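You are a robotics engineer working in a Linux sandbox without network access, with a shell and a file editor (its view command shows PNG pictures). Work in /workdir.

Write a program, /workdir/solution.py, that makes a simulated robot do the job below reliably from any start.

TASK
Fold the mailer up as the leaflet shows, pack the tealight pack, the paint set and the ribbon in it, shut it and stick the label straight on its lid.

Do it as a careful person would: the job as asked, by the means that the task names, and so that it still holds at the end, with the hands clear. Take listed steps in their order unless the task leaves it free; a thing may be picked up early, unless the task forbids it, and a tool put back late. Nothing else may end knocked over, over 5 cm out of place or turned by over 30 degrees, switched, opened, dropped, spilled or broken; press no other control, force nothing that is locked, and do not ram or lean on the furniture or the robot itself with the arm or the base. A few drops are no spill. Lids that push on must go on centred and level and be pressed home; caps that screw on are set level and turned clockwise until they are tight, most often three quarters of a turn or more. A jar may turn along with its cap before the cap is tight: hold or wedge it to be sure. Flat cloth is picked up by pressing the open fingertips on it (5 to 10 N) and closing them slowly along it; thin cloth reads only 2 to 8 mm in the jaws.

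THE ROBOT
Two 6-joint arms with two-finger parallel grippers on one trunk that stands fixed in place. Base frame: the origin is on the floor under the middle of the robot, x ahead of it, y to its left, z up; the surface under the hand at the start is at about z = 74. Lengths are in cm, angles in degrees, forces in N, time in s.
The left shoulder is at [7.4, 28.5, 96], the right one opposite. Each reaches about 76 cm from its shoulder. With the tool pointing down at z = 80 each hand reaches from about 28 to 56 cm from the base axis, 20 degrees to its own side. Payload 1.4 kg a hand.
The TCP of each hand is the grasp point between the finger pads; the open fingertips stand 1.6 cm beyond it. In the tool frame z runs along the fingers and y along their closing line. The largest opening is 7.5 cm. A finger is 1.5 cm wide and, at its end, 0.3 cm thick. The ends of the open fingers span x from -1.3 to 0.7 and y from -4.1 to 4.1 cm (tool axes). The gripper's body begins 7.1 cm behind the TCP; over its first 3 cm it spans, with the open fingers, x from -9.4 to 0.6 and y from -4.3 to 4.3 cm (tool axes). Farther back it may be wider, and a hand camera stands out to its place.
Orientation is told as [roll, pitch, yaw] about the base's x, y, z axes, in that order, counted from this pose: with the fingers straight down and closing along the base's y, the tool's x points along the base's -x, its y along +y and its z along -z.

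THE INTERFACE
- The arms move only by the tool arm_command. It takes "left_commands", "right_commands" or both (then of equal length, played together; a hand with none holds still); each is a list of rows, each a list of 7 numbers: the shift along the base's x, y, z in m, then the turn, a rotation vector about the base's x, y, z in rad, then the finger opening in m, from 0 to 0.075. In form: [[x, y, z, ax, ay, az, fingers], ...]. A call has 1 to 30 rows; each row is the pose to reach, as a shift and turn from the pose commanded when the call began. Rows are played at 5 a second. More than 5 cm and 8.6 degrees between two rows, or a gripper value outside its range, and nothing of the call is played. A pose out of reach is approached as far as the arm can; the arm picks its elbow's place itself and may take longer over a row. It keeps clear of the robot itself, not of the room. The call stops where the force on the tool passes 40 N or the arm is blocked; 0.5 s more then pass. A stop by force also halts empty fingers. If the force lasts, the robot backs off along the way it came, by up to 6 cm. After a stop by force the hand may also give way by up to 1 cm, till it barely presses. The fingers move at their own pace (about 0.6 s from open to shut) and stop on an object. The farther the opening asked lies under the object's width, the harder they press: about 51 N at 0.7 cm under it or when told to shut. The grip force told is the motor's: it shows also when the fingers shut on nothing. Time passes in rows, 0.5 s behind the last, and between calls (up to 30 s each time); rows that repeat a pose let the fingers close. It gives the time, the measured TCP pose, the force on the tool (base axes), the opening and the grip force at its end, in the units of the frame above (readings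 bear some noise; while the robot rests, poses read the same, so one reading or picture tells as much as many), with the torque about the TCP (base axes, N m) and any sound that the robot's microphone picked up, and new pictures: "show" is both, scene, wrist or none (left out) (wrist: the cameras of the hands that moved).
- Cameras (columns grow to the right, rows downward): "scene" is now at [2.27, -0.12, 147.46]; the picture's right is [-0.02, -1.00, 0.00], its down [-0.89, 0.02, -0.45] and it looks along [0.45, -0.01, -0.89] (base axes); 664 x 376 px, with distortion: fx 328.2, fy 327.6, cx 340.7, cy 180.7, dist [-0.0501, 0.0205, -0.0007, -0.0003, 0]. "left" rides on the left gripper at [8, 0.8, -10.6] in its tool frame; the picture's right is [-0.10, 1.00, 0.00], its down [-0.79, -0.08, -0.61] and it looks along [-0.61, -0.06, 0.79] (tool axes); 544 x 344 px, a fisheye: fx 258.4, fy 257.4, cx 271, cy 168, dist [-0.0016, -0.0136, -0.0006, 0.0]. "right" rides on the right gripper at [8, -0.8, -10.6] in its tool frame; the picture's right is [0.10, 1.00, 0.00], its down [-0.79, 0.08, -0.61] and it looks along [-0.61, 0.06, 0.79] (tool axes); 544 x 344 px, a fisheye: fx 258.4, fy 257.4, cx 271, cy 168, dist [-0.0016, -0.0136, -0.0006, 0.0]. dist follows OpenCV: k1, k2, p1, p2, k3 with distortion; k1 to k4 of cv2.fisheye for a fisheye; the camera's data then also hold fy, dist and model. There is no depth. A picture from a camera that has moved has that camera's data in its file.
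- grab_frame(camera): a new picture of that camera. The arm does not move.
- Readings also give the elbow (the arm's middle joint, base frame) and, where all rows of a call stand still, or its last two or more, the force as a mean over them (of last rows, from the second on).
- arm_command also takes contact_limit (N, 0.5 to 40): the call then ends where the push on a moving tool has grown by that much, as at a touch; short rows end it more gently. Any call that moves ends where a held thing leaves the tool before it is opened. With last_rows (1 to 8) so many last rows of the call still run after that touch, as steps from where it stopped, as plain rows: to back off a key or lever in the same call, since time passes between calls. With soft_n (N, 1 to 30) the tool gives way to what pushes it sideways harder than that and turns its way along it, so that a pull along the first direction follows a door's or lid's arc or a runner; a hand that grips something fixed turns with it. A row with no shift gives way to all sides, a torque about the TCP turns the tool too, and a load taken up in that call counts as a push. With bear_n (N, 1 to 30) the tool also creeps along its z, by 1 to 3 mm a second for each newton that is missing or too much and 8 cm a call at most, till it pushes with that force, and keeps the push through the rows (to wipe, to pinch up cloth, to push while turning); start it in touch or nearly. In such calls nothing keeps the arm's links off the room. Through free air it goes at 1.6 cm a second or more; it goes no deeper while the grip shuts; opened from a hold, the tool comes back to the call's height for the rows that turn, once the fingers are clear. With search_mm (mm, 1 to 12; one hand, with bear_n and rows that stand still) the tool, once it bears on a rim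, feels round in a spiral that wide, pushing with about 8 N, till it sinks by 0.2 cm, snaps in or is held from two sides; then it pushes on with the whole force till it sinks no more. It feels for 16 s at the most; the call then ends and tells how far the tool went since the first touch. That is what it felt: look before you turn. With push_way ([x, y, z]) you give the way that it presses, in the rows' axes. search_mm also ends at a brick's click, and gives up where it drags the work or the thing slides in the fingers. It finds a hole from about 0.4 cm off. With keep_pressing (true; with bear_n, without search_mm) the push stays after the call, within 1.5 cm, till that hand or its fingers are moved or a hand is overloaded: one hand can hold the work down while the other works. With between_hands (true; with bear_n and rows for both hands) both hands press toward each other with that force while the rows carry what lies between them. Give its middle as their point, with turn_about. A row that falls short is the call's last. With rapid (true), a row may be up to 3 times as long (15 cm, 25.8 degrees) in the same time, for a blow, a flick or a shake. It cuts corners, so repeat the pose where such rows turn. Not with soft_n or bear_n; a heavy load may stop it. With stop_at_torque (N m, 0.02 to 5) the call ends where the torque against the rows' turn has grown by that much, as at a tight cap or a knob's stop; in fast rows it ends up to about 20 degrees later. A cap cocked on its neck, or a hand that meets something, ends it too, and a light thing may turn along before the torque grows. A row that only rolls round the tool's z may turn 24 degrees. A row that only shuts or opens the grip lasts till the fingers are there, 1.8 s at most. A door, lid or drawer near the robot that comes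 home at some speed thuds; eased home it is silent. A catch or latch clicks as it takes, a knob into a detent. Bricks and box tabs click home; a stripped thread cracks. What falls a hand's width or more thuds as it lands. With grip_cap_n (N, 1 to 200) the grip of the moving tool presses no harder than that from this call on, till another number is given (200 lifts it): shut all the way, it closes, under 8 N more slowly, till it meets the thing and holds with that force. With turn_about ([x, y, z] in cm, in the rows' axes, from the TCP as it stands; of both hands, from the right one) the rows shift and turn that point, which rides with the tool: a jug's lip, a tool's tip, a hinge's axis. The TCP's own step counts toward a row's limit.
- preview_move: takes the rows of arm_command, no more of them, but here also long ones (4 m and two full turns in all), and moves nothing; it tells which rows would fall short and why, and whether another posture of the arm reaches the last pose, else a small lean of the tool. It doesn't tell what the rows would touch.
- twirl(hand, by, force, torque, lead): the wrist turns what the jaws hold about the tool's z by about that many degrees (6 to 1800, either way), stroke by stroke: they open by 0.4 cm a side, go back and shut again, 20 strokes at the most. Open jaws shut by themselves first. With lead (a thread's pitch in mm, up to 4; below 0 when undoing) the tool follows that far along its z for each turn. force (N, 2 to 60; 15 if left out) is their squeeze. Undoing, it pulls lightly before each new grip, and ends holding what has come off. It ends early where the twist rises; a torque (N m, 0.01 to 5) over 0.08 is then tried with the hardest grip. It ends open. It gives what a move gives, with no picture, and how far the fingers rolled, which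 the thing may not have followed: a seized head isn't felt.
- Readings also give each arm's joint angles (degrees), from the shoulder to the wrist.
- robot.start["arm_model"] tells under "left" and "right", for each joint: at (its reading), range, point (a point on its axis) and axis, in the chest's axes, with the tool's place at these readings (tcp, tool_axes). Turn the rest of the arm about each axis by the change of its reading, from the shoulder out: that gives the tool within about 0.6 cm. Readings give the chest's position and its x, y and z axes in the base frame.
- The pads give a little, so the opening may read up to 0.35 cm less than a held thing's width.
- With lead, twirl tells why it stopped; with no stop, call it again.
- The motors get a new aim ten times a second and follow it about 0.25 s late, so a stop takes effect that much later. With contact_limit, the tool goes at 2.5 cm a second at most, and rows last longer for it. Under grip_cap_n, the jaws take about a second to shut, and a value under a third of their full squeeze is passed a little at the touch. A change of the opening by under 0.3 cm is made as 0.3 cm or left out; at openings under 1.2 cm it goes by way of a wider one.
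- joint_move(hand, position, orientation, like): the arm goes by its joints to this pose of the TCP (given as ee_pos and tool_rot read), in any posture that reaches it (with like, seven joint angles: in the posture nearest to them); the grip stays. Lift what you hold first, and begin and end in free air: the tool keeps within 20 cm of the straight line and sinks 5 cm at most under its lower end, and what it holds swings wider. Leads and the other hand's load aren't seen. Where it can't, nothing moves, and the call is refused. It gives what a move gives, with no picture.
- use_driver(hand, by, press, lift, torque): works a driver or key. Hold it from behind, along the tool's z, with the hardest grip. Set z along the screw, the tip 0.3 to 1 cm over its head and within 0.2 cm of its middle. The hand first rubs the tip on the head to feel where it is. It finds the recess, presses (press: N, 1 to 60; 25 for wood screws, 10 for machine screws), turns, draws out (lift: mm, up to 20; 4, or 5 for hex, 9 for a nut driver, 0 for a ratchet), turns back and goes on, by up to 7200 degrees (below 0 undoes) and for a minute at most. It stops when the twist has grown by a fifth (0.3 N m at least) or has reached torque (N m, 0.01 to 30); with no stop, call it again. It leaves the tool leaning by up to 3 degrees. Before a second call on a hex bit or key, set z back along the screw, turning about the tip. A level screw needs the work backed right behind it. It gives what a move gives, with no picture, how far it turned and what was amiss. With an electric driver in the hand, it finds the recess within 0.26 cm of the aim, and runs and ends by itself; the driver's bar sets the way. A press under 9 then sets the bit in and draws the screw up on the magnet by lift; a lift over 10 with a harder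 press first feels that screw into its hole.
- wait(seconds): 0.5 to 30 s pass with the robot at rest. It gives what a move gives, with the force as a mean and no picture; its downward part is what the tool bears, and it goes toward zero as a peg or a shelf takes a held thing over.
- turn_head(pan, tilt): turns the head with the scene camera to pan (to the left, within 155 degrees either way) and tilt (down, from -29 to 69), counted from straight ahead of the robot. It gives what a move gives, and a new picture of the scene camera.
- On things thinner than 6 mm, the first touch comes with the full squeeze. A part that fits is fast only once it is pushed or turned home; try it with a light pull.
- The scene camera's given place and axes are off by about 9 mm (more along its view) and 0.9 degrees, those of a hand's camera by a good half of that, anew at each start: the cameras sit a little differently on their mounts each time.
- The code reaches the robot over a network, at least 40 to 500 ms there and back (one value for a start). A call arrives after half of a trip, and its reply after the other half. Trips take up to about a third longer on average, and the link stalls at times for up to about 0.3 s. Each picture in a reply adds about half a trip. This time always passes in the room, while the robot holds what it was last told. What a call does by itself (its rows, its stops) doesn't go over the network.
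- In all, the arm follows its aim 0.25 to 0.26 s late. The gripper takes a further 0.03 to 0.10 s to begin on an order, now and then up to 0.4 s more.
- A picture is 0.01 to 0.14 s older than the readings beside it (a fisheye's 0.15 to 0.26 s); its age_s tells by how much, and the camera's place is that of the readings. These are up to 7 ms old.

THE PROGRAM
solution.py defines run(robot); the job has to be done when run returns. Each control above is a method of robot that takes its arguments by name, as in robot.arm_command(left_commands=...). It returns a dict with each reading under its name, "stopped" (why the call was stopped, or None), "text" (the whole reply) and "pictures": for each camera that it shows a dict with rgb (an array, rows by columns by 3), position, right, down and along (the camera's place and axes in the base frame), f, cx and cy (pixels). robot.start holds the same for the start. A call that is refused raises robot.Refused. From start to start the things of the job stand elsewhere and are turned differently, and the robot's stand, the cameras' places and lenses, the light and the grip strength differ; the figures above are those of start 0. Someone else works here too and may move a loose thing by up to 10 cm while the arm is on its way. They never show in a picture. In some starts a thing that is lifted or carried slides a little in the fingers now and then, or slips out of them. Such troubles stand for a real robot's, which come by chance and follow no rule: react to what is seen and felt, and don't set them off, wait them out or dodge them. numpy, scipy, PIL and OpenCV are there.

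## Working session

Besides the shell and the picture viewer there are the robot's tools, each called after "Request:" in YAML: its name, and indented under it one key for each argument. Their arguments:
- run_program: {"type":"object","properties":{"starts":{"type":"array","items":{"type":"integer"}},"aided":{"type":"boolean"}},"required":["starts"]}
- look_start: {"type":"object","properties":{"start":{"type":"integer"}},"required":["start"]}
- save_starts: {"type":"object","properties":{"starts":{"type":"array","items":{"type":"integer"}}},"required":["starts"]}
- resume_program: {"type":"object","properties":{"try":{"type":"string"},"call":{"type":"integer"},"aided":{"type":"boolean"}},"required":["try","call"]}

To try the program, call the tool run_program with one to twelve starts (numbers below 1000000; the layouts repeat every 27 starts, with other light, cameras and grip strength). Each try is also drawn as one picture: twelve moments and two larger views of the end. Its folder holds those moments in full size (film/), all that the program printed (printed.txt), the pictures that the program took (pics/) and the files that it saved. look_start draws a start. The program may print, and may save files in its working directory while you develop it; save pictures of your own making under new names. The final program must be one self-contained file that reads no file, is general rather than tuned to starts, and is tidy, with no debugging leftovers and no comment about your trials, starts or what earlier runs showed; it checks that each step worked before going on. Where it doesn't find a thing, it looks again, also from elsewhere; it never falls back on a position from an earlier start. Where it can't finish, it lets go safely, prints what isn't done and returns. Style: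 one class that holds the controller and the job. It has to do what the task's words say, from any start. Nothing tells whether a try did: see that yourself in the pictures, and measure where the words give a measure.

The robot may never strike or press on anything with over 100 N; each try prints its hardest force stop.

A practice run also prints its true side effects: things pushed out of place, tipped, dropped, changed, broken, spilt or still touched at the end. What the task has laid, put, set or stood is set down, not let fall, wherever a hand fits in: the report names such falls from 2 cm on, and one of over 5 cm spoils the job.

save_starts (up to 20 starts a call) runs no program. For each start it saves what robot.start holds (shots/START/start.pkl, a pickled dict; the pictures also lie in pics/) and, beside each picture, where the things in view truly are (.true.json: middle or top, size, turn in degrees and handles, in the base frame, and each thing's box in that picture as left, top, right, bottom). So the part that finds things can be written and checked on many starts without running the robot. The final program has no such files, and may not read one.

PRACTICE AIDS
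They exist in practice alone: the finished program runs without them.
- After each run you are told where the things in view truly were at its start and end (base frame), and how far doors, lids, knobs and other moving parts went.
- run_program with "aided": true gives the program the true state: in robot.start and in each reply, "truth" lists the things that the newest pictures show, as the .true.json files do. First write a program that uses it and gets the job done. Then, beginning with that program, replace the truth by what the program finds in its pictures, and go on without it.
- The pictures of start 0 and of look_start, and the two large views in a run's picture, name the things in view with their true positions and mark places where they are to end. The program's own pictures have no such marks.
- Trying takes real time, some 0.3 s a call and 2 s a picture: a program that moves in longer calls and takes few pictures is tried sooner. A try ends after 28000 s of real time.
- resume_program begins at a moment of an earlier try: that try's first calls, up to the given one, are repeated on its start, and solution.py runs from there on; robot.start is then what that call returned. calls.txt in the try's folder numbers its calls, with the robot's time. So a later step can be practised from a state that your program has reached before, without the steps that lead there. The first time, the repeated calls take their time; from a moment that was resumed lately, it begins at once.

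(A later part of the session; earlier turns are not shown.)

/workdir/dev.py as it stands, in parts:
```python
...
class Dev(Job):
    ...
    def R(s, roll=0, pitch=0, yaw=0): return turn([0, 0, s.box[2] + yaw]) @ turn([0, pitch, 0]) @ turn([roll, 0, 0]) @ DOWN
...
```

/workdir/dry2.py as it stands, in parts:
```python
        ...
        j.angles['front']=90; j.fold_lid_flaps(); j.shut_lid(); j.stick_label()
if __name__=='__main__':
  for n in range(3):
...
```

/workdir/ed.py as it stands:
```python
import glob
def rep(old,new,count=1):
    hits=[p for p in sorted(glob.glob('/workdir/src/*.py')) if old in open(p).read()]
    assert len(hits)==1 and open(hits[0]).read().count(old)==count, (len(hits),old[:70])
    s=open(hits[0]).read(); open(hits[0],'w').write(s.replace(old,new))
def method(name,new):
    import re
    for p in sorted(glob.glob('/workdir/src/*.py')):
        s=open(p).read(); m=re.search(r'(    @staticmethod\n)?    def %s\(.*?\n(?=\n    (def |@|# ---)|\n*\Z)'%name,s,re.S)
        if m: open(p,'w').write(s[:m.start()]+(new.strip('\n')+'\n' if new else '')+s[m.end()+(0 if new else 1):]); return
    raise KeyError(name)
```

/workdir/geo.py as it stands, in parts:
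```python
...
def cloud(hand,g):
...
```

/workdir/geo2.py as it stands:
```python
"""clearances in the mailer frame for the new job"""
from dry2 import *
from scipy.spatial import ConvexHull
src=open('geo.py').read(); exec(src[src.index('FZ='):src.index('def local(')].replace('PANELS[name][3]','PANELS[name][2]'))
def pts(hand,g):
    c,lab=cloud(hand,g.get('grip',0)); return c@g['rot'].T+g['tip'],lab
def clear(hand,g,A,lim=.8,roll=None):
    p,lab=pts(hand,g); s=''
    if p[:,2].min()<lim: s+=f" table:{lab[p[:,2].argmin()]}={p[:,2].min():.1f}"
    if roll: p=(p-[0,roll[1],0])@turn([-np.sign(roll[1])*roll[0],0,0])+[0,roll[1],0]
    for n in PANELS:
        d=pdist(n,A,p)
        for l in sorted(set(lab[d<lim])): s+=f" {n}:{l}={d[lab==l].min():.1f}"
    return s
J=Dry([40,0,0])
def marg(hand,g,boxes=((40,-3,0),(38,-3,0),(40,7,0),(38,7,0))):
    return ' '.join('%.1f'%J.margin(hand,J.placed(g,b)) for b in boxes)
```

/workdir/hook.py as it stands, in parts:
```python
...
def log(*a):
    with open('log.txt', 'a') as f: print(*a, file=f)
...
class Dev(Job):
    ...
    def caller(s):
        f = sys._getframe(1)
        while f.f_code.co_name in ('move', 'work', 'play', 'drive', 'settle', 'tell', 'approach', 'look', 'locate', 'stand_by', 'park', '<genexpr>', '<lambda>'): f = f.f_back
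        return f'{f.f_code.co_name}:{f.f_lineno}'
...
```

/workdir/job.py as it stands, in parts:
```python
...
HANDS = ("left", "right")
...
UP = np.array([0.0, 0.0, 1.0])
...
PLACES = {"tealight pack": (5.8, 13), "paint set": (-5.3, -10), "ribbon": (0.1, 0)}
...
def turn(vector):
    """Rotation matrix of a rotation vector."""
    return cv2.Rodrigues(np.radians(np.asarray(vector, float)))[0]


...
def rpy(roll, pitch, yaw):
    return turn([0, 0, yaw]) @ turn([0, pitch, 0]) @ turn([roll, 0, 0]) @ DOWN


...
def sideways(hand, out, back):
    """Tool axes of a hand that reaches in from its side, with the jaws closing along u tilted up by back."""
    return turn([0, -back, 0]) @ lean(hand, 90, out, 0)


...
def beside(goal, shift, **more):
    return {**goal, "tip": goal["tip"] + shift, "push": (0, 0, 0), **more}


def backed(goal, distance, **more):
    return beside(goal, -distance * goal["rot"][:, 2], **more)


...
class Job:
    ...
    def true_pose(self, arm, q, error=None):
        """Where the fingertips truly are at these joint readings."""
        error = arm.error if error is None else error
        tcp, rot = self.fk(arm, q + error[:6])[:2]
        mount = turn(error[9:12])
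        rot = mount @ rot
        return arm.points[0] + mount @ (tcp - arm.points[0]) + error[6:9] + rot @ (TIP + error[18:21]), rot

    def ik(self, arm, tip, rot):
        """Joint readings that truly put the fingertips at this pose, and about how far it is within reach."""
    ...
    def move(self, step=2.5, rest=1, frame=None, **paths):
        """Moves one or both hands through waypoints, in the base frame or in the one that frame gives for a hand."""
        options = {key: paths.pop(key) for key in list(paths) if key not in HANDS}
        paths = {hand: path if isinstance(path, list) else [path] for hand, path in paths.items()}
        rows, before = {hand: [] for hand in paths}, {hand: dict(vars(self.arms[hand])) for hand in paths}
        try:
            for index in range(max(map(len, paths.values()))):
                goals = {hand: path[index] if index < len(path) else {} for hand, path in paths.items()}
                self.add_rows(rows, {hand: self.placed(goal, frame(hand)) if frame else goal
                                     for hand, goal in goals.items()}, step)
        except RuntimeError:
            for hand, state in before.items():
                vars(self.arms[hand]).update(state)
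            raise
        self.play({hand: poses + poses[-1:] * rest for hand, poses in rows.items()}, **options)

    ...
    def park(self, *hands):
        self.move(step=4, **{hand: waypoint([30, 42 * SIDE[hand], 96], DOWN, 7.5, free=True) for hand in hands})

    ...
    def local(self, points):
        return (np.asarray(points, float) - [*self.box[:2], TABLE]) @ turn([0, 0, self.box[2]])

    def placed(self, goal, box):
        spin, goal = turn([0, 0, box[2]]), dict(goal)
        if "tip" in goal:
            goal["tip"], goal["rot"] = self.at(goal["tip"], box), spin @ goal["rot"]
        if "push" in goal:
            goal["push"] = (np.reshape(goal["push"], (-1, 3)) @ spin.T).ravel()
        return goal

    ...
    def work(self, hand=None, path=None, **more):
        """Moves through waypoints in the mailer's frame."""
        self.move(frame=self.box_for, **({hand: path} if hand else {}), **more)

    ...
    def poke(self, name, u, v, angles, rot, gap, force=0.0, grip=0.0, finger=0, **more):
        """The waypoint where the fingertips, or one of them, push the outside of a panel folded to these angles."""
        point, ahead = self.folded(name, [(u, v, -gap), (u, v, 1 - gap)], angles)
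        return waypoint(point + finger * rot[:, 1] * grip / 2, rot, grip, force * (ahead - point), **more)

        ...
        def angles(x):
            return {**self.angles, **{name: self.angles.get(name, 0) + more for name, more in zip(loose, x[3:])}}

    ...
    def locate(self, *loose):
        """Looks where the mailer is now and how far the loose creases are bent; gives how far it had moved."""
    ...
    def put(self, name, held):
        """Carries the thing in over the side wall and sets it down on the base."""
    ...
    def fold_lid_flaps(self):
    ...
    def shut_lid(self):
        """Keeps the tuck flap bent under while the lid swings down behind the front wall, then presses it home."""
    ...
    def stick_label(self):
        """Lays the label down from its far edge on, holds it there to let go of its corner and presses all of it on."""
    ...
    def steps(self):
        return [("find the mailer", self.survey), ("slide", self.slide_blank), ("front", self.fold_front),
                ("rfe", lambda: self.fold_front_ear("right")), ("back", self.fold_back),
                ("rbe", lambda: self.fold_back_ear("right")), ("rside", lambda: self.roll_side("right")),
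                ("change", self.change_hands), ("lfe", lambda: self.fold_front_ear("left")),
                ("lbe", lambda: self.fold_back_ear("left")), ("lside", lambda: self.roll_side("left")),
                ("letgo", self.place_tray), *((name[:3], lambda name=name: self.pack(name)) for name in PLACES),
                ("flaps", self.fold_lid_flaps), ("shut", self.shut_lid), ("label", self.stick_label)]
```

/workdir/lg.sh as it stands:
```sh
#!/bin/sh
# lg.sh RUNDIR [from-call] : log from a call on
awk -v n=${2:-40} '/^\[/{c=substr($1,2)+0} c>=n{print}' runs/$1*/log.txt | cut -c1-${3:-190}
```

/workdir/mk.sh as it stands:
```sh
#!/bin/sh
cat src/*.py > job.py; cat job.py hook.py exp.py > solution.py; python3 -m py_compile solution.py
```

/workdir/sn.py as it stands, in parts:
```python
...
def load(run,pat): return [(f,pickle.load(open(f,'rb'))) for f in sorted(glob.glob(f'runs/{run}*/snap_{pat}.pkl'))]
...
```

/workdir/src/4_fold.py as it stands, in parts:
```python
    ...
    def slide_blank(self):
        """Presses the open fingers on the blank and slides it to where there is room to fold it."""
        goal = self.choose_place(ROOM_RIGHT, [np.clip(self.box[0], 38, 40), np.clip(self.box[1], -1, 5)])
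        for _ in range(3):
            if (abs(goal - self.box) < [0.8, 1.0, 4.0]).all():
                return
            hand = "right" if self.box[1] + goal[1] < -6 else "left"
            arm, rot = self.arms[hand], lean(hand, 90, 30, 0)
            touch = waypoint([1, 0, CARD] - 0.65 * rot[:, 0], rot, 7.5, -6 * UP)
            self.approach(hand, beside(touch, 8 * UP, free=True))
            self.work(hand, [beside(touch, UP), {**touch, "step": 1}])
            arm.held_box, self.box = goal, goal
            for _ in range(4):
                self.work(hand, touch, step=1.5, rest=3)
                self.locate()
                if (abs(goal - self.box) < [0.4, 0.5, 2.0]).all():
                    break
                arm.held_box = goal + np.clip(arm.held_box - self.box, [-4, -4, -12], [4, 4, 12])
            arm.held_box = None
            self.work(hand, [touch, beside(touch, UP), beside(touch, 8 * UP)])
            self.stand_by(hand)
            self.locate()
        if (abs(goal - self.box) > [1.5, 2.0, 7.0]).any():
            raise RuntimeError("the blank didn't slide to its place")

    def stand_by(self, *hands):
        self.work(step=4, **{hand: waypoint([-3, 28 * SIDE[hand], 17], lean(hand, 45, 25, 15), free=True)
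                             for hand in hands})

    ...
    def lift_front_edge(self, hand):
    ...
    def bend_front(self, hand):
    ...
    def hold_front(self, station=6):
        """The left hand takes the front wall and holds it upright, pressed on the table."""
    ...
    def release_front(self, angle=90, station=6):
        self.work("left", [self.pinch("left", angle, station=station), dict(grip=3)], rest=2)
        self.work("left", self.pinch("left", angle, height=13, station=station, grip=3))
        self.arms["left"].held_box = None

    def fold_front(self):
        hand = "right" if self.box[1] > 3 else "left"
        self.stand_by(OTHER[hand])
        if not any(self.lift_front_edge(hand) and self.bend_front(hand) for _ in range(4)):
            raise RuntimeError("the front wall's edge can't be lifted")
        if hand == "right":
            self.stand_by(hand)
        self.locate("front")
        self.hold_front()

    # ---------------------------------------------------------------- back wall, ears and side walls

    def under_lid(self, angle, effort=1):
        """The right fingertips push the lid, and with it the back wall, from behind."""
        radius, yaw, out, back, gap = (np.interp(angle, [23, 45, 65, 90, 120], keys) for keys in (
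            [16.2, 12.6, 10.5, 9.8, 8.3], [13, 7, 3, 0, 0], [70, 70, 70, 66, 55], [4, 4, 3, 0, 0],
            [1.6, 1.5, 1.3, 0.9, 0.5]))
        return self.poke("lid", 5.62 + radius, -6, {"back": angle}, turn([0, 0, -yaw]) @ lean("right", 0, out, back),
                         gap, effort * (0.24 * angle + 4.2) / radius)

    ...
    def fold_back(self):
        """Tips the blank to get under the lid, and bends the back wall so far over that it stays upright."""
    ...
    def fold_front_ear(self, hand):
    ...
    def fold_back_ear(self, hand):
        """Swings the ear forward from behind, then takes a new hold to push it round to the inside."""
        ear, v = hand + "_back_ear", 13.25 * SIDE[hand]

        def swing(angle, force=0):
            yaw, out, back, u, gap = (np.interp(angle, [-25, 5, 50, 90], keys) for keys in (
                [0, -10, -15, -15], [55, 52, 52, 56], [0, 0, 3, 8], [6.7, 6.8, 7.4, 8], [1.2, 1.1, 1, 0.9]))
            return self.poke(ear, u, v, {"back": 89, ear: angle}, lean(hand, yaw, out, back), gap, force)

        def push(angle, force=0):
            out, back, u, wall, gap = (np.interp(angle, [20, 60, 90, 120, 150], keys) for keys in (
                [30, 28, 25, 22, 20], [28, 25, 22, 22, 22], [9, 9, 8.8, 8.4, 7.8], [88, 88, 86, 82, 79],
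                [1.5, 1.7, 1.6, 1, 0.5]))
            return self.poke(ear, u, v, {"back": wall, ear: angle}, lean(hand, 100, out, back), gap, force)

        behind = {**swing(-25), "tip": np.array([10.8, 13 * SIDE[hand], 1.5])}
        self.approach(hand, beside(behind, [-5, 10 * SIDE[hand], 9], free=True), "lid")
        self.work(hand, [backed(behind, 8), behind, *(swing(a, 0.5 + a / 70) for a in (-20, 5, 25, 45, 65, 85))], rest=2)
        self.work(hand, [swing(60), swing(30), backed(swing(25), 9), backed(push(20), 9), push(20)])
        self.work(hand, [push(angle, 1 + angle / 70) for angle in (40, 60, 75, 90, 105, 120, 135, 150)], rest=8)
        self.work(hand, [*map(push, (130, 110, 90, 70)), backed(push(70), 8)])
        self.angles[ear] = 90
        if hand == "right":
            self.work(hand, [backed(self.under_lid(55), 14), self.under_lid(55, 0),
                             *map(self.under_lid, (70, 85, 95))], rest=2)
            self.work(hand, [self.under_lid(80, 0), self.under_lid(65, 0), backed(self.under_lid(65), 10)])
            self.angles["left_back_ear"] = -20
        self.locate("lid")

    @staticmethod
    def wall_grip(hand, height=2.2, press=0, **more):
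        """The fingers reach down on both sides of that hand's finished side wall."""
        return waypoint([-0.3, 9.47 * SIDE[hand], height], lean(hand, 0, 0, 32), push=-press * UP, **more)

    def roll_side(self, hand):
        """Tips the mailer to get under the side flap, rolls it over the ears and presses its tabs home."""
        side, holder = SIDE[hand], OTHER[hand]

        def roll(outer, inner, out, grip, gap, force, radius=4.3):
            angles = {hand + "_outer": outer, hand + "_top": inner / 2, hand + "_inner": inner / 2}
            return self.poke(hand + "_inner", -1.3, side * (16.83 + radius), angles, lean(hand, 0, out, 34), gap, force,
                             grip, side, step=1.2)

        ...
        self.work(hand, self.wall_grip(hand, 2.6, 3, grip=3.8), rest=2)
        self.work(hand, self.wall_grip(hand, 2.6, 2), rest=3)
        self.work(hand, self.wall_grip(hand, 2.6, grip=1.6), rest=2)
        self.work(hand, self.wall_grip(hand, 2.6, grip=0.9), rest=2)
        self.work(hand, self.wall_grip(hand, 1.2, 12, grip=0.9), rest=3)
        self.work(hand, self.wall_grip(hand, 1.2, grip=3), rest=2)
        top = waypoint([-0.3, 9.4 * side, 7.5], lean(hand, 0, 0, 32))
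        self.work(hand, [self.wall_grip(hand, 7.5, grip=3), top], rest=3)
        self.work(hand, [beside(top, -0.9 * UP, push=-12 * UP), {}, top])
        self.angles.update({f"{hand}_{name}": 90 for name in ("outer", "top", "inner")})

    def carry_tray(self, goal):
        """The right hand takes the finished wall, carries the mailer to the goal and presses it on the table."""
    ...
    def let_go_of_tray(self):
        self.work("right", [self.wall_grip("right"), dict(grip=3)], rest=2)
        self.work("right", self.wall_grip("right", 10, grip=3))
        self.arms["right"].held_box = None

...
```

```bash
cd /workdir; python3 - <<'E'
from ed import *
rep("""        if hand == "right":
            self.work(hand, [backed(self.under_lid(55), 14), self.under_lid(55, 0),
                             *map(self.under_lid, (70, 85, 95))], rest=2)
            self.work(hand, [self.under_lid(80, 0), self.under_lid(65, 0), backed(self.under_lid(65), 10)])
            self.angles["left_back_ear"] = -20
        self.locate("lid")
""","""        self.locate("lid")

    def straighten_back(self):
        \"\"\"Sets the back wall upright by the lid's edge, and bends the right wing back out of the side flap's way.\"\"\"
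        def fork(lid, yaw, grip, gap, force=0):
            rot = turn([0, 0, yaw]) @ sideways("right", 55, 0)
            return self.poke("lid", 17, -7.7, {"back": 90, "lid": lid}, rot, gap, force, grip, -1)

        around = fork(-25, 10, 7, 2.8)
        self.work("right", [beside(around, [0, -10, 2], free=True), around, fork(-12, 22, 4, 0.6),
                            fork(-3, 35, 1.3, 0.15, 2)], rest=4)
        self.work("right", [fork(-8, 22, 4, 1), fork(-12, 15, 5, 2), beside(fork(-12, 15, 5, 2), [1, -10, 2])])
        self.angles["left_back_ear"] = -33
        self.locate("lid")
""")
rep("""("rbe", lambda: self.fold_back_ear("right")), ""","""("rbe", lambda: self.fold_back_ear("right")), ("straight", self.straighten_back), """)
E
./mk.sh; cat > t4.py <<'E'
from geo2 import *
def fork(lid, yaw, grip, gap, force=0):
    rot = turn([0, 0, yaw]) @ sideways("right", 55, 0)
    return J.poke("lid", 17, -7.7, {"back": 90, "lid": lid}, rot, gap, force, grip, -1)
for k,A in (((-25,10,7,2.8),(92,-16,12)),((-25,10,7,2.8),(80,-18,5)),((-12,22,4,.6),(88,-16,10)),((-3,35,1.3,.15),(92,-5,-25)),((-12,15,5,2),(92,-16,-8))):
    g=fork(*k); A=dict(front=90,back=A[0],lid=A[1],right_wing=A[2],right_back_ear=90,right_front_ear=90)
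    print(k,g['tip'].round(1),clear('right',g,A,1.5),'|',marg('right',g))
E
python3 t4.py
```

```text
(-25, 10, 7, 2.8) [13.7 -7.1  9.9]  lid:f+=0.8 tuck:f+=0.7 right_wing:f+=0.8 | 2.0 4.0 1.5 3.5
(-25, 10, 7, 2.8) [13.7 -7.1  9.9]  lid:f+=-0.1 tuck:f+=1.4 right_wing:body=1.4 right_wing:f+=-0.1 | 2.0 4.0 1.5 3.5
(-12, 22, 4, 0.6) [ 9.1 -7.  11.3]  lid:f+=-0.1 tuck:f-=0.4 right_wing:f+=-0.1 | -0.2 1.6 1.1 3.1
(-3, 35, 1.3, 0.15) [ 6.6 -7.3 11.5]  lid:f+=-0.1 lid:f-=1.1 tuck:f+=0.5 tuck:f-=1.3 right_wing:f+=-0.1 | -5.7 -2.9 -3.7 -1.7
(-12, 15, 5, 2) [11.  -7.1 11. ]  lid:f+=0.0 tuck:f+=0.5 right_wing:f+=-0.1 | 2.5 4.1 2.0 4.0
```

```bash
cd /workdir; cat > t4.py <<'E'
from geo2 import *
def fork(lid, yaw, grip, gap, out, back=0, force=0):
    rot = turn([0, 0, yaw]) @ sideways("right", out, back)
    return J.poke("lid", 17, -7.7, {"back": 90, "lid": lid}, rot, gap, force, grip, 1)
for yaw in (20,25,30,35):
  for out in (35,45,55,65):
    g=fork(-3,yaw,1.1,.15,out); A=dict(front=90,back=92,lid=-5,right_wing=-yaw+5,right_back_ear=90,right_front_ear=90)
    a=J.arms['right']; G=J.placed(g,(40,-3,0)); q,m=J.ik(a,G['tip'],G['rot'])
    print(yaw,out,g['tip'].round(1),clear('right',g,A,1.),'|',marg('right',g),q.round())
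print(a.limits.T)
E
python3 t4.py
```

```text
20 35 [ 5.5 -7.9 11.5]  lid:f+=0.3 lid:f-=-0.1 tuck:body=-0.1 tuck:f+=0.8 tuck:f-=-0.1 tuck:rack=0.5 right_wing:f+=0.2 right_wing:f-=0.3 | 5.5 6.3 4.5 6.3 [ 17.  41.  75.  66.  55. -94.]
20 45 [ 5.5 -7.9 11.5]  lid:f+=0.3 lid:f-=-0.1 tuck:body=0.9 tuck:f+=0.8 tuck:f-=-0.1 right_wing:f+=0.1 right_wing:f-=0.3 | 4.5 4.8 5.2 7.0 [  13.   44.   74.   69.   45. -100.]
20 55 [ 5.5 -7.9 11.5]  lid:f+=0.3 lid:f-=0.1 tuck:f+=1.0 tuck:f-=0.5 right_wing:f+=0.0 right_wing:f-=0.3 | 2.6 2.8 5.5 7.5 [  10.   49.   70.   75.   36. -108.]
20 65 [ 5.5 -7.9 11.5]  lid:f+=0.3 lid:f-=0.1 right_wing:f+=-0.1 right_wing:f-=0.4 | -0.2 -0.1 5.4 5.8 [   7.   56.   64.   86.   28. -119.]
25 35 [ 5.5 -7.9 11.5]  lid:f+=0.2 lid:f-=-0.1 tuck:body=-0.0 tuck:f+=0.7 tuck:f-=-0.1 tuck:rack=0.5 right_wing:f+=0.2 right_wing:f-=0.3 | 4.2 4.8 3.5 5.3 [  17.   44.   71.   71.   55. -100.]
25 45 [ 5.5 -7.9 11.5]  lid:f+=0.2 lid:f-=-0.1 tuck:body=0.9 tuck:f+=0.7 tuck:f-=-0.1 right_wing:f+=0.1 right_wing:f-=0.3 | 2.9 3.1 3.7 5.6 [  13.   48.   67.   77.   46. -107.]
25 55 [ 5.5 -7.9 11.5]  lid:f+=0.2 lid:f-=0.1 tuck:f+=1.0 tuck:f-=0.5 right_wing:f+=-0.1 right_wing:f-=0.3 | 0.7 0.9 3.6 5.5 [  10.   54.   61.   85.   38. -115.]
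25 65 [ 5.5 -7.9 11.5]  lid:f+=0.2 lid:f-=0.1 right_wing:f+=-0.1 right_wing:f-=0.4 | -2.6 -2.2 2.3 4.0 [   7.   62.   52.   98.   30. -127.]
30 35 [ 5.6 -8.  11.5]  lid:f+=0.2 lid:f-=-0.1 tuck:body=-0.1 tuck:f+=0.7 tuck:f-=-0.1 tuck:rack=0.5 right_wing:f+=0.1 right_wing:f-=0.4 | 2.9 3.3 2.5 4.3 [  17.   47.   66.   76.   56. -106.]
30 45 [ 5.6 -8.  11.5]  lid:f+=0.2 lid:f-=-0.1 tuck:body=0.9 tuck:f+=0.7 tuck:f-=-0.1 right_wing:f+=0.0 right_wing:f-=0.4 | 1.0 1.5 2.2 3.9 [  13.   52.   60.   84.   47. -113.]
30 55 [ 5.6 -8.  11.5]  lid:f+=0.2 lid:f-=0.1 tuck:f+=1.0 tuck:f-=0.5 right_wing:f+=-0.1 right_wing:f-=0.4 | -1.7 -0.8 0.7 2.6 [  10.   59.   52.   95.   40. -122.]
30 65 [ 5.6 -8.  11.5]  lid:f+=0.2 lid:f-=0.1 right_wing:f+=-0.1 right_wing:f-=0.5 | -5.7 -3.9 -2.6 0.1 [   8.   70.   38.  111.   33. -134.]
35 35 [ 5.6 -8.  11.5]  lid:f+=0.2 lid:f-=-0.1 tuck:body=-0.1 tuck:f+=0.7 tuck:f-=-0.1 tuck:rack=0.5 right_wing:f+=0.0 right_wing:f-=0.5 | 1.6 1.8 1.2 2.9 [  17.   49.   61.   82.   57. -112.]
35 45 [ 5.6 -8.  11.5]  lid:f+=0.1 lid:f-=-0.1 tuck:body=0.8 tuck:f+=0.7 tuck:f-=-0.1 right_wing:f+=-0.1 right_wing:f-=0.5 | -0.8 -0.0 -0.5 1.7 [  14.   56.   53.   91.   49. -119.]
35 55 [ 5.6 -8.  11.5]  lid:f+=0.1 lid:f-=0.0 tuck:f+=1.0 tuck:f-=0.5 right_wing:f+=-0.1 right_wing:f-=0.5 | -4.2 -2.4 -3.8 -0.4 [  11.   66.   40.  105.   42. -128.]
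35 65 [ 5.6 -8.  11.5]  lid:f+=0.1 lid:f-=0.1 right_wing:f+=-0.1 right_wing:f-=0.6 | -9.2 -6.2 -5.9 -4.4 [   8.   80.   19.  125.   36. -140.]
[[-148.  -88.    2.  -88.    2. -118.]
 [ 173.  118.  175.   88.  178.  118.]]
```

```bash
cd /workdir; python3 - <<'E'
from ed import *
rep("""sideways("right", 55, 0)
            return self.poke("lid", 17, -7.7, {"back": 90, "lid": lid}, rot, gap, force, grip, -1)""","""sideways("right", 50, lid)
            return self.poke("lid", 16.5, -7.9, {"back": 90, "lid": lid}, rot, gap, force, grip, 1)""")
rep("""        around = fork(-25, 10, 7, 2.8)
        self.work("right", [beside(around, [0, -10, 2], free=True), around, fork(-12, 22, 4, 0.6),
                            fork(-3, 35, 1.3, 0.15, 2)], rest=4)
        self.work("right", [fork(-8, 22, 4, 1), fork(-12, 15, 5, 2), beside(fork(-12, 15, 5, 2), [1, -10, 2])])
""","""        around, loose = fork(-15, 0, 7.5, 4.5), fork(-10, 10, 5, 2.3)
        self.work("right", [beside(around, [0, -10, 2], free=True), around, fork(-8, 15, 3.5, 0.8),
                            fork(-3, 25, 0.9, 0.15, 2)], rest=4)
        self.work("right", [fork(-6, 20, 4, 1.5), loose, beside(loose, [1, -10, 2])])
""")
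E
./mk.sh; cat > t4.py <<'E'
from geo2 import *
def fork(lid, yaw, grip, gap, force=0):
    rot = turn([0, 0, yaw]) @ sideways("right", 50, lid)
    return J.poke("lid", 16.5, -7.9, {"back": 90, "lid": lid}, rot, gap, force, grip, 1)
for k,A in (((-15,0,7.5,4.5),(92,-16,12)),((-15,0,7.5,4.5),(80,-18,5)),((-8,15,3.5,.8),(88,-12,10)),((-3,25,.9,.15),(92,-5,-20)),((-6,20,4,1.5),(92,-14,-5)),((-10,10,5,2.3),(92,-14,-5))):
    g=fork(*k); A=dict(front=90,back=A[0],lid=A[1],right_wing=A[2],right_back_ear=90,right_front_ear=90)
    print(k,g['tip'].round(1),clear('right',g,A,1.5),'|',marg('right',g),marg('right',beside(g,[0,-10,2])))
E
python3 t4.py
```

```text
(-15, 0, 7.5, 4.5) [ 7.5 -7.9 10.7]  right_wing:f+=1.4 | 5.9 7.0 5.1 7.0 0.7 1.8 5.0 6.1
(-15, 0, 7.5, 4.5) [ 7.5 -7.9 10.7]  lid:f-=0.8 tuck:f-=-0.1 right_wing:f-=0.9 | 5.9 7.0 5.1 7.0 0.7 1.8 5.0 6.1
(-8, 15, 3.5, 0.8) [ 5.4 -8.3 11.1]  lid:f-=-0.1 tuck:body=1.0 tuck:f-=-0.1 right_wing:f+=1.3 right_wing:f-=-0.1 | 3.0 4.2 4.4 6.3 -1.4 -0.3 2.1 3.2
(-3, 25, 0.9, 0.15) [ 5.6 -8.1 11. ]  lid:f+=0.1 lid:f-=0.1 tuck:body=1.4 tuck:f+=0.3 tuck:f-=0.2 right_wing:f+=-0.1 right_wing:f-=0.5 | 0.8 2.1 2.7 4.6 -3.0 -2.1 -0.1 1.2
(-6, 20, 4, 1.5) [ 5.7 -8.6 11.1]  lid:f-=0.6 tuck:body=1.2 tuck:f-=-0.1 right_wing:f+=1.5 right_wing:f-=0.7 | 1.5 2.7 3.2 5.1 -2.6 -1.4 0.5 1.8
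(-10, 10, 5, 2.3) [ 6.3 -8.3 11. ]  | 3.9 5.0 4.6 6.5 -0.8 0.3 3.0 4.1
```

```bash
cd /workdir; python3 - <<'E'
from ed import *
rep("fork(-10, 10, 5, 2.3)","fork(-12, 0, 5.5, 2.8)")
rep("""[fork(-6, 20, 4, 1.5), loose, beside(loose, [1, -10, 2])]""","""[fork(-8, 15, 4, 1.8), loose, beside(loose, [0, -10, 2])]""")
rep("""        self.work(hand, [beside(top, -0.9 * UP, push=-12 * UP), {}, top])
""","""        self.work(hand, beside(top, -0.9 * UP, push=-12 * UP), rest=3)
        self.work(hand, top)
""")
E
cat > exp.py <<'E'
RESUME=('/workdir/runs/075_start5/ck_rbe.pkl','rbe'); UNTIL='tea'
def fix(j): j.angles.update(back=92,lid=-12)
E
./mk.sh
```

```text
(no output)
```

Request:
resume_program:
  try: "075_start5"
  call: 117
  aided: true

```text
start 5: the program ran to its end; ended at 385 s after 46 calls; force stops 1, the hardest at 40 N; side effects: parcel right side is still touched; parcel right inner is still touched; picture: runs/078_start5/film.png
truly, at the start (base frame, cm): mailer middle [42.6, -3.6, 74.1], turned -86.0 degrees; tealight pack middle [42.2, -40.5, 75.9], turned -73.0 degrees; mailer inside top [43.0, -3.6, 74.3], turned -86.0 degrees; paint set middle [50.9, -38.3, 75.9], turned -80.0 degrees; ribbon middle [59.6, -36.1, 75.8], turned -76.0 degrees; label middle [54.5, 31.0, 81.5], turned -90.0 degrees; mailer left front ear middle [33.0, 7.7, 74.1], turned to -0.0 degrees (shut 90.0, open 0.0); mailer front wall middle [33.8, -4.3, 74.1], turned to -0.0 degrees (shut 90.0, open 0.0); mailer left outer wall middle [41.6, 9.4, 74.1], turned to -0.0 degrees (shut 90.0, open 0.0); mailer left wall top middle [41.3, 12.8, 74.1], turned to 0.0 degrees (shut 90.0, open 0.0); mailer left inner wall middle [41.0, 16.3, 74.1], turned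 to 0.0 degrees (shut 90.0, open 0.0); mailer left back ear middle [50.3, 9.0, 74.1], turned to 0.0 degrees (shut 90.0, open 0.0); mailer right front ear middle [34.9, -16.2, 74.1], turned to -0.0 degrees (shut 90.0, open 0.0); mailer back wall middle [51.4, -2.9, 74.1], turned to -0.0 degrees (shut 90.0, open 0.0); mailer right outer wall middle [43.6, -16.6, 74.1], turned to -0.0 degrees (shut 90.0, open 0.0); mailer right wall top middle [43.8, -20.0, 74.1], turned to 0.0 degrees (shut 90.0, open 0.0)
truly, at the end (base frame, cm): mailer middle [40.8, -2.9, 74.2], turned -89.0 degrees; tealight pack middle [42.2, -40.5, 75.9], turned -73.0 degrees; mailer inside top [41.2, -2.9, 74.4], turned -89.0 degrees; paint set middle [50.9, -38.3, 75.9], turned -80.0 degrees; ribbon middle [59.6, -36.1, 75.8], turned -76.0 degrees; label middle [54.5, 31.0, 81.5], turned -90.0 degrees; mailer right inner wall middle [40.9, -12.1, 77.5], turned to 97.7 degrees (shut 90.0, open 0.0); mailer right outer wall middle [40.9, -12.7, 77.4], turned to 90.0 degrees (shut 90.0, open 0.0); mailer right front ear middle [37.7, -12.5, 77.3], turned to 89.6 degrees (shut 90.0, open 0.0); mailer right wall top middle [40.9, -12.4, 80.6], turned to 82.7 degrees (shut 90.0, open 0.0); mailer right back ear middle [44.1, -12.4, 77.3], turned to 89.6 degrees (shut 90.0, open 0.0); mailer front wall middle [35.0, -3.0, 77.3], turned to 88.5 degrees (shut 90.0, open 0.0); mailer left back ear middle [47.8, 8.6, 77.3], turned to -40.0 degrees (shut 90.0, open 0.0); mailer left lid wing middle [47.4, 8.3, 85.9], turned to 1.3 degrees (shut 90.0, open 0.0); mailer back wall middle [46.4, -2.8, 77.4], turned to 89.9 degrees (shut 90.0, open 0.0); mailer left inner wall middle [40.4, 17.0, 74.4], turned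 to 1.2 degrees (shut 90.0, open 0.0)
truly, parts that move: mailer left front ear turns from 90 (shut) to 0 (open) degrees: -0 at the start, -0.5 to 170.1 on the way, 93.6 at the end; mailer front wall turns from 90 (shut) to 0 (open) degrees: -0 at the start, -0 to 92.5 on the way, 88.5 at the end; mailer left outer wall turns from 90 (shut) to 0 (open) degrees: -0 at the start, -0 to 2.6 on the way, 0.5 at the end; mailer left wall top turns from 90 (shut) to 0 (open) degrees: 0 at the start, 0 to 13.1 on the way, 1.1 at the end; mailer left inner wall turns from 90 (shut) to 0 (open) degrees: 0 at the start, 0 to 7.9 on the way, 1.2 at the end; mailer left back ear turns from 90 (shut) to 0 (open) degrees: 0 at the start, -40.1 to 1.4 on the way, -40 at the end; mailer right front ear turns from 90 (shut) to 0 (open) degrees: -0 at the start, -0 to 94.9 on the way, 89.6 at the end; mailer back wall turns from 90 (shut) to 0 (open) degrees: -0 at the start, -0.2 to 162.2 on the way, 89.9 at the end
```

```bash
cd /workdir; ./lg.sh 078 123 170 | grep -v "fold_.*ear\|fit 2"
```

```text
== straight call 125 t=293 cpu=1 [40.15 -1.5   2.23] rfe=93 lbe=-40 B=81 L=-16 F=91 rbe=91 rw=13
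[126] straighten_back:986  rw=-16 L=-8 T=3 B=92 | d[0.0,0.1,0] R[6.1,-8.1,10.9]F[-3,-1,2]g0.9/2 
[127] straighten_back:988  rw=-3 | d[0.0,0.1,0] R[6.7,-18.1,12.9]F[2,-1,0]g5.5/0 
== rside call 128 t=304 cpu=1 [40.2  -1.48  2.61] rfe=93 lbe=-40 B=92 L=-8 F=91 rbe=91 rw=-3 T=3
[129] roll_side:1013  F=83 lo=3 lt=9 li=4 | d[0.4,0.6,1] tilt16 L[-5.6,7.1,5.7]F[0,0,3]g0.2/60 R[-4.9,-25.3,7.3]F[0,0,0]g0.0/46 
[130] roll_side:1014   | d[0.4,0.6,1] tilt16 R[-1.6,-20.1,3.8]F[-1,0,0]g0.0/46 
[131] roll_side:1015  ri=7 rt=8 F=91 lo=1 ro=18 lt=1 | d[0.5,0.0,1] L[-5.5,6.0,3.0]F[-1,-1,13]g0.2/60 
[133] roll_side:1019  ri=38 rt=87 ro=87 | d[-0.0,0.1,-0] R[-0.9,-7.8,4.1]F[-1,-1,2]g4.6/0 
[134] roll_side:1022  rfe=90 ro=89 ri=57 rt=98 | d[-0.0,0.1,-0] R[-0.6,-8.9,2.4]F[-2,0,2]g3.8/0 
[135] roll_side:1023  ri=101 rt=79 B=90 | d[0.1,-0.0,-0] R[-0.6,-9.4,2.4]F[-1,1,-1]g0.8/61 
[136] roll_side:1024   | d[-0.0,-0.0,-0] R[-0.5,-9.6,2.4]F[0,-1,0]g1.6/0 
[138] roll_side:1025  ri=99 rt=81 | d[-0.0,-0.0,-0] R[-0.5,-9.4,2.4]F[-1,0,1]g0.8/60 
[139] roll_side:1026   | d[-0.0,-0.0,-0] R[-0.6,-9.6,2.1]F[-4,-1,26]g0.8/60 
[140] roll_side:1027  ri=97 | d[-0.0,-0.1,-1] R[-0.9,-10.1,0.7]F[0,-1,1]g3.0/0 
[141] roll_side:1029   | d[-0.0,-0.1,-1] R[-0.4,-9.6,7.3]F[0,0,-1]g0.0/46 
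[142] roll_side:1030   | d[-0.0,-0.1,-1] R[-0.7,-9.7,6.6]F[-1,-1,16]g0.0/46 
[143] roll_side:1031  L=-14 | d[-0.0,-0.1,-1] R[-0.2,-9.5,7.4]F[-1,0,-1]g0.0/46 
== change call 143 t=341 cpu=1 [40.72 -1.44  3.74] ri=97 rt=82 rfe=90 li=4 ro=90 lbe=-40 B=90 L=-14 F=91 rbe=90 rw=-3 T=3
[144] release_front:888   | d[-0.0,-0.1,-1] L[-5.5,5.7,3.3]F[0,1,1]g3.0/0 
[145] release_front:889   | d[-0.0,-0.1,-1] L[-5.6,5.9,13.1]F[0,1,0]g3.0/0 
[146] change_hands:1056  li=1 | d[-0.0,-0.1,-1] L[-3.0,28.1,16.9]F[0,0,0]g0.0/44 R[-3.0,-28.0,17.0]F[0,0,-1]g0.0/46 
[147] choose_place:662   | d[-0.0,-0.1,-1] L[-8.1,44.2,21.5]F[-1,-1,0]g7.5/0 R[-13.4,-39.7,22.2]F[0,-1,-1]g7.5/0 
[149] carry_tray:1037  T=1 | d[-0.0,-0.1,-1] R[-0.4,-9.6,9.0]F[0,0,1]g3.0/0 
[151] carry_tray:1038   | d[-0.0,0.1,0] R[-0.4,-9.6,2.1]F[1,0,-1]g3.0/0 
[152] carry_tray:1039  rt=83 | d[-0.1,-0.3,0] R[-0.4,-9.6,2.1]F[-1,-2,1]g0.8/60 
[153] carry_tray:1041   | d[-0.3,-0.4,0] R[-0.6,-9.7,2.4]F[-1,0,-1]g0.8/60 
[154] carry_tray:1043   | d[-0.5,-0.3,0] R[-0.9,-9.9,2.0]F[-3,0,10]g0.8/60 
== lfe call 155 t=364 cpu=2 [40.05 -2.88  0.11] ri=98 rt=83 rfe=90 ro=90 lbe=-40 B=90 L=-14 F=91 rbe=90 rw=-3
== lbe call 159 t=378 cpu=2 [40.06 -2.92  0.16] ri=98 rt=83 rfe=90 ro=90 lfe=94 lbe=-40 B=90 L=-14 F=88 rbe=90 rw=-3
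```

```bash
cd /workdir; grep -n heard runs/078*/log.txt | cut -c1-200; ./lg.sh 078 159 250
```

```text
[159] fold_front_ear:952  lfe=94 | d[-0.2,0.1,1] L[-2.9,15.4,11.0]F[1,-1,-1]g0.0/46 
== lbe call 159 t=378 cpu=2 [40.06 -2.92  0.16] ri=98 rt=83 rfe=90 ro=90 lfe=94 lbe=-40 B=90 L=-14 F=88 rbe=90 rw=-3
[160] fold_back_ear:971   | d[-0.2,0.1,1] L[5.6,23.2,10.1]F[-2,-2,0]g0.0/46 
    fit 2 moved [-0.06 -0.02  0.87] err [ 0.1  -0.1  -0.18] {'lid': -15} 218 0
[162] fold_back_ear:972   | d[0.2,0.2,0] L[10.3,20.0,6.2]F[1,0,0]g0.0/0 stopped in row 5 (left hand): the force on the tool passed its limit at 40 N (the readings are from after the stop); the commanded pose is now the measured one
FAILED ['run:1446', '<lambda>:1370', 'fold_back_ear:972', 'work:359', 'move:1418', 'move:264', 'play:1412', 'play:302'] RuntimeError('a move was cut short: stopped in row 5 (left hand): the force on the tool passed its limit at 40 N (the readings are
```

```bash
cd /workdir; sed -n 136,140p runs/078*/calls.txt | cut -c1-200; cat > sweep.py <<'E'
"""swept volume of the hands in the mailer frame, per step"""
from geo2 import *
import collections
class Sw(Dry):
    leg=Job.leg
    def __init__(s,box): super().__init__(box); s.log=[]
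    def command_for(s,arm):
        f=sys._getframe(1)
        while f.f_code.co_name in('add_rows','move','work','drive','approach','<genexpr>'): f=f.f_back
        g=f
        while g.f_code.co_name in('stand_by','park'): g=g.f_back
        tip,rot=s.true_pose(arm,arm.q); c,lab=cloud(arm.hand,round(arm.grip)); 
        s.log.append((f'{g.f_code.co_name}:{g.f_lineno}{arm.hand[0]}',s.local(c[::2]@rot.T+tip)))
        return None
def steps(j,n):
    j.park(*HANDS); j.log=[]
    if n==0:
        h="right" if j.box[1]>3 else "left"; j.stand_by(*HANDS); j.lift_front_edge(h); j.bend_front(h); j.hold_front(); j.fold_front_ear('right'); j.fold_back(); j.fold_back_ear('right'); j.straighten_back(); j.roll_side('right'); j.release_front(); j.stand_by(*HANDS)
    if n==1: j.w=.8; j.carry_tray(j.box); j.fold_front_ear('left'); j.fold_back_ear('left'); j.roll_side('left'); j.stand_by('left'); j.let_go_of_tray(); j.stand_by('right')
    if n==2:
        for name in PLACES:
            for back in (26,34): j.put(name,SimpleNamespace(centre=rpy(0,-back,0).T@[.4,0,.5],rot=rpy(0,-back,0).T,back=back)); j.park('right')
        j.angles['front']=90; j.fold_lid_flaps(); j.shut_lid(); j.stick_label()
if __name__=='__main__':
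    for n,box in ((0,(39,0,0)),(1,(40,-4,0)),(2,(40,-4,0))):
        j=Sw(box); steps(j,n); R=collections.defaultdict(list)
        for k,p in j.log: R[k].append(p)
        print('phase',n)
        for k,p in R.items():
            p=np.vstack(p); o=''
            for side,h,lim in ((1,9,19),(-1,4.5,19),(-1,12,22)):
                q=p[(p[:,2]<h)&(side*p[:,1]>lim)]
                if len(q): o+=' %s z<%g: v..%.0f u %.0f..%.0f'%('LR'[side<0],h,abs(q[:,1]).max(),q[:,0].min(),q[:,0].max())
            if o: print(' ',k,o,'zmin %.1f'%p[:,2].min())
E
python3 sweep.py; python3 - <<'E'
import json,glob
for s in range(27):
    T={t['name']:t for t in json.load(open(glob.glob(f'/workdir/shots/{s}/pics/*scene.true.json')[0]))}
    m=T['mailer']; l=T.get('label'); 
    print(s,'M',m['centre'][:2],round(m['yaw']+90),'label',l and l['centre'][:2],l and round(l['yaw']+90),[(n[:9],[round(c) for c in t['centre']],[round(c) for c in t['size']]) for n,t in T.items() if not n.startswith('mailer') and n not in ('label','tealight pack','paint set','ribbon','leaflet')])
E
```

```text
136 325.5 s arm_command
137 328.0 s arm_command
138 329.4 s arm_command
139 331.9 s arm_command
140 334.1 s arm_command
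phase 0
  lift_front_edge:844l  L z<9: v..19 u -3..0 zmin 0.2
  lift_front_edge:846l  L z<9: v..19 u -0..0 zmin -0.1
  lift_front_edge:847l  L z<9: v..19 u -0..0 zmin -0.1
  bend_front:857l  L z<9: v..21 u -17..-11 zmin 0.2
  bend_front:859l  L z<9: v..21 u -15..-10 zmin 0.6
  bend_front:862l  L z<9: v..20 u -14..3 zmin 2.4
  bend_front:863l  L z<9: v..20 u -11..1 zmin 2.9
  bend_front:865l  L z<9: v..20 u -12..-9 zmin 1.9
  hold_front:877l  L z<9: v..22 u -12..-7 zmin 1.9
  hold_front:881l  L z<9: v..22 u -12..-3 zmin 2.6
  fold_front_ear:951r  R z<12: v..29 u -9..1 zmin 2.9
  fold_front_ear:952r  R z<12: v..27 u -5..1 zmin 2.9
  fold_back:921l  L z<9: v..21 u -8..-3 zmin 3.0
  fold_back:924l  L z<9: v..26 u -9..-4 zmin 3.1
  fold_back:924r  R z<12: v..33 u -1..25 zmin 6.3
  fold_back:925r  R z<4.5: v..24 u 18..25 R z<12: v..33 u 5..26 zmin 2.2
  fold_back:926l  L z<9: v..26 u -9..-3 zmin 3.0
  fold_back:926r  R z<4.5: v..20 u 21..25 R z<12: v..33 u 16..24 zmin 2.2
  fold_back:928l  L z<9: v..21 u -7..-3 zmin 3.1
  fold_back:928r  R z<4.5: v..20 u 19..24 R z<12: v..31 u 14..23 zmin 3.1
  fold_back:929l  L z<9: v..22 u -13..-3 zmin 2.4
  fold_back:937r  R z<12: v..29 u -1..19 zmin 1.9
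  fold_back:937l  L z<9: v..22 u -13..-3 zmin 2.4
  fold_back_ear:971r  R z<12: v..36 u 5..18 zmin 9.8
  fold_back_ear:972r  R z<4.5: v..28 u -1..20 R z<12: v..35 u -10..20 zmin 1.0
  fold_back_ear:973r  R z<4.5: v..29 u 1..13 R z<12: v..34 u -9..15 zmin 1.4
  fold_back_ear:974r  R z<12: v..30 u -2..5 zmin 2.5
  fold_back_ear:975r  R z<12: v..29 u -2..4 zmin 2.7
  straighten_back:986r  R z<12: v..34 u 6..16 zmin 9.1
  straighten_back:988r  R z<12: v..34 u 5..15 zmin 9.8
  roll_side:1013l  L z<9: v..25 u -8..-3 zmin 3.1
  roll_side:1013r  R z<12: v..40 u -21..7 zmin 5.7
  roll_side:1014r  R z<4.5: v..31 u -17..-1 R z<12: v..38 u -20..3 zmin 2.2
  roll_side:1015l  L z<9: v..24 u -8..-3 zmin 3.1
  roll_side:1019r  R z<4.5: v..29 u -16..-1 R z<12: v..34 u -18..3 zmin 3.0
  release_front:888l  L z<9: v..21 u -7..-3 zmin 3.1
phase 1
  fold_front_ear:951l  L z<9: v..27 u -9..1 zmin 2.9
  fold_front_ear:952l  L z<9: v..26 u -5..1 zmin 2.9
  fold_back_ear:972l  L z<9: v..34 u -10..20 zmin 1.0
  fold_back_ear:973l  L z<9: v..34 u -9..14 zmin 1.4
  fold_back_ear:974l  L z<9: v..28 u -1..4 zmin 2.5
  fold_back_ear:975l  L z<9: v..27 u -1..2 zmin 2.7
  roll_side:1013l  L z<9: v..38 u -21..-4 zmin 5.7
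  roll_side:1014l  L z<9: v..37 u -20..2 zmin 2.2
  roll_side:1019l  L z<9: v..33 u -18..1 zmin 3.0
phase 2
  put:1145r  R z<12: v..26 u -3..-0 zmin 9.7
  put:1157r  R z<12: v..28 u -3..-0 zmin 9.5
  steps:22r  R z<12: v..31 u -2..-1 zmin 10.6
  fold_lid_flaps:1228r  R z<12: v..39 u -0..9 zmin 7.8
  fold_lid_flaps:1229r  R z<12: v..34 u 4..8 zmin 7.4
  fold_lid_flaps:1230r  R z<12: v..25 u 4..8 zmin 7.4
  fold_wing:1192l  L z<9: v..27 u 0..3 zmin 8.9
  fold_wing:1193l  L z<9: v..22 u 3..7 zmin 8.7
  fold_wing:1194l  L z<9: v..25 u 1..3 zmin 8.9
  fold_tuck:1212r  R z<12: v..25 u 4..8 zmin 7.4
  fold_lid_flaps:1234r  R z<12: v..25 u 4..8 zmin 7.7
  fold_lid_flaps:1235r  R z<12: v..34 u 4..8 zmin 7.7
  fold_wing:1190r  R z<12: v..36 u 4..9 zmin 7.2
  fold_wing:1192r  R z<12: v..31 u -0..7 zmin 6.8
  fold_wing:1193r  R z<12: v..25 u 3..8 zmin 6.6
  fold_wing:1194r  R z<12: v..33 u 0..6 zmin 6.8
  fold_lid_flaps:1238r  R z<12: v..36 u -3..4 zmin 8.3
  stick_label:1338l  L z<9: v..20 u -12..-11 zmin 4.6Traceback (most recent call last):
  File "<stdin>", line 3, in <module>
TypeError: string indices must be integers, not 'str'
```

```bash
cd /workdir; python3 - <<'E'
import json,glob
for s in range(27):
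    J=json.load(open(glob.glob(f'/workdir/shots/{s}/pics/*scene.true.json')[0]))
    L=[v for v in J.values() if isinstance(v,list) and v and isinstance(v[0],dict)][0]
    T={t['name']:t for t in L}
    m=T['mailer']; l=T.get('label'); r=lambda c:','.join(str(round(a)) for a in c)
    print(s,'M',r(m['centre'][:2]),round(m['yaw']+90),'lab',l and r(l['centre'][:2]),l and round(l['yaw']+90),' '.join(f"{n[:7]}({r(t['centre'][:2])}|{r(t['size'])})" for n,t in T.items() if not n.startswith('mailer') and n not in ('label','tealight pack','paint set','ribbon','leaflet')))
E
```

```text
0 M 36,4 4 lab 44,41 0 project(39,-37|13,28,1)
1 M 36,-2 -2 lab 44,36 0 project(41,-41|13,28,1)
2 M 42,-15 26 lab 50,26 0 project(46,-45|13,28,1)
3 M 41,-13 -19 lab 50,31 0 
4 M 34,2 1 lab 40,36 0 project(39,-35|13,28,1)
5 M 43,-4 4 lab 54,31 0 
6 M 36,2 -27 lab 44,41 0 project(42,-34|13,28,1)
7 M 33,-5 -14 lab 40,31 0 
8 M 32,-5 2 lab 40,36 0 
9 M 40,2 24 lab 50,41 0 
10 M 34,-3 1 lab 39,32 2 project(38,-41|13,28,1)
11 M 39,8 1 lab 44,46 0 project(44,-29|13,28,1)
12 M 44,-8 -8 lab 50,36 0 
13 M 46,-4 28 lab 54,36 0 
14 M 32,11 -10 lab 40,46 0 
15 M 46,-3 21 lab 54,36 0 
16 M 34,-2 12 lab 39,38 4 
17 M 44,-3 6 lab 54,41 0 
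18 M 33,9 -9 lab 44,46 0 
19 M 32,-12 19 lab 39,31 2 project(38,-44|13,28,1)
20 M 42,-8 -22 lab 50,31 0 
21 M 43,12 -18 lab 50,46 0 
22 M 36,-6 -6 lab 44,36 0 
23 M 39,4 -17 lab 49,43 3 
24 M 36,16 8 lab 44,46 0 
25 M 32,8 -11 lab 40,41 0 
26 M 45,-8 23 lab 54,26 0 label f(60,26|12,12,8) project(49,-48|13,28,1)
```

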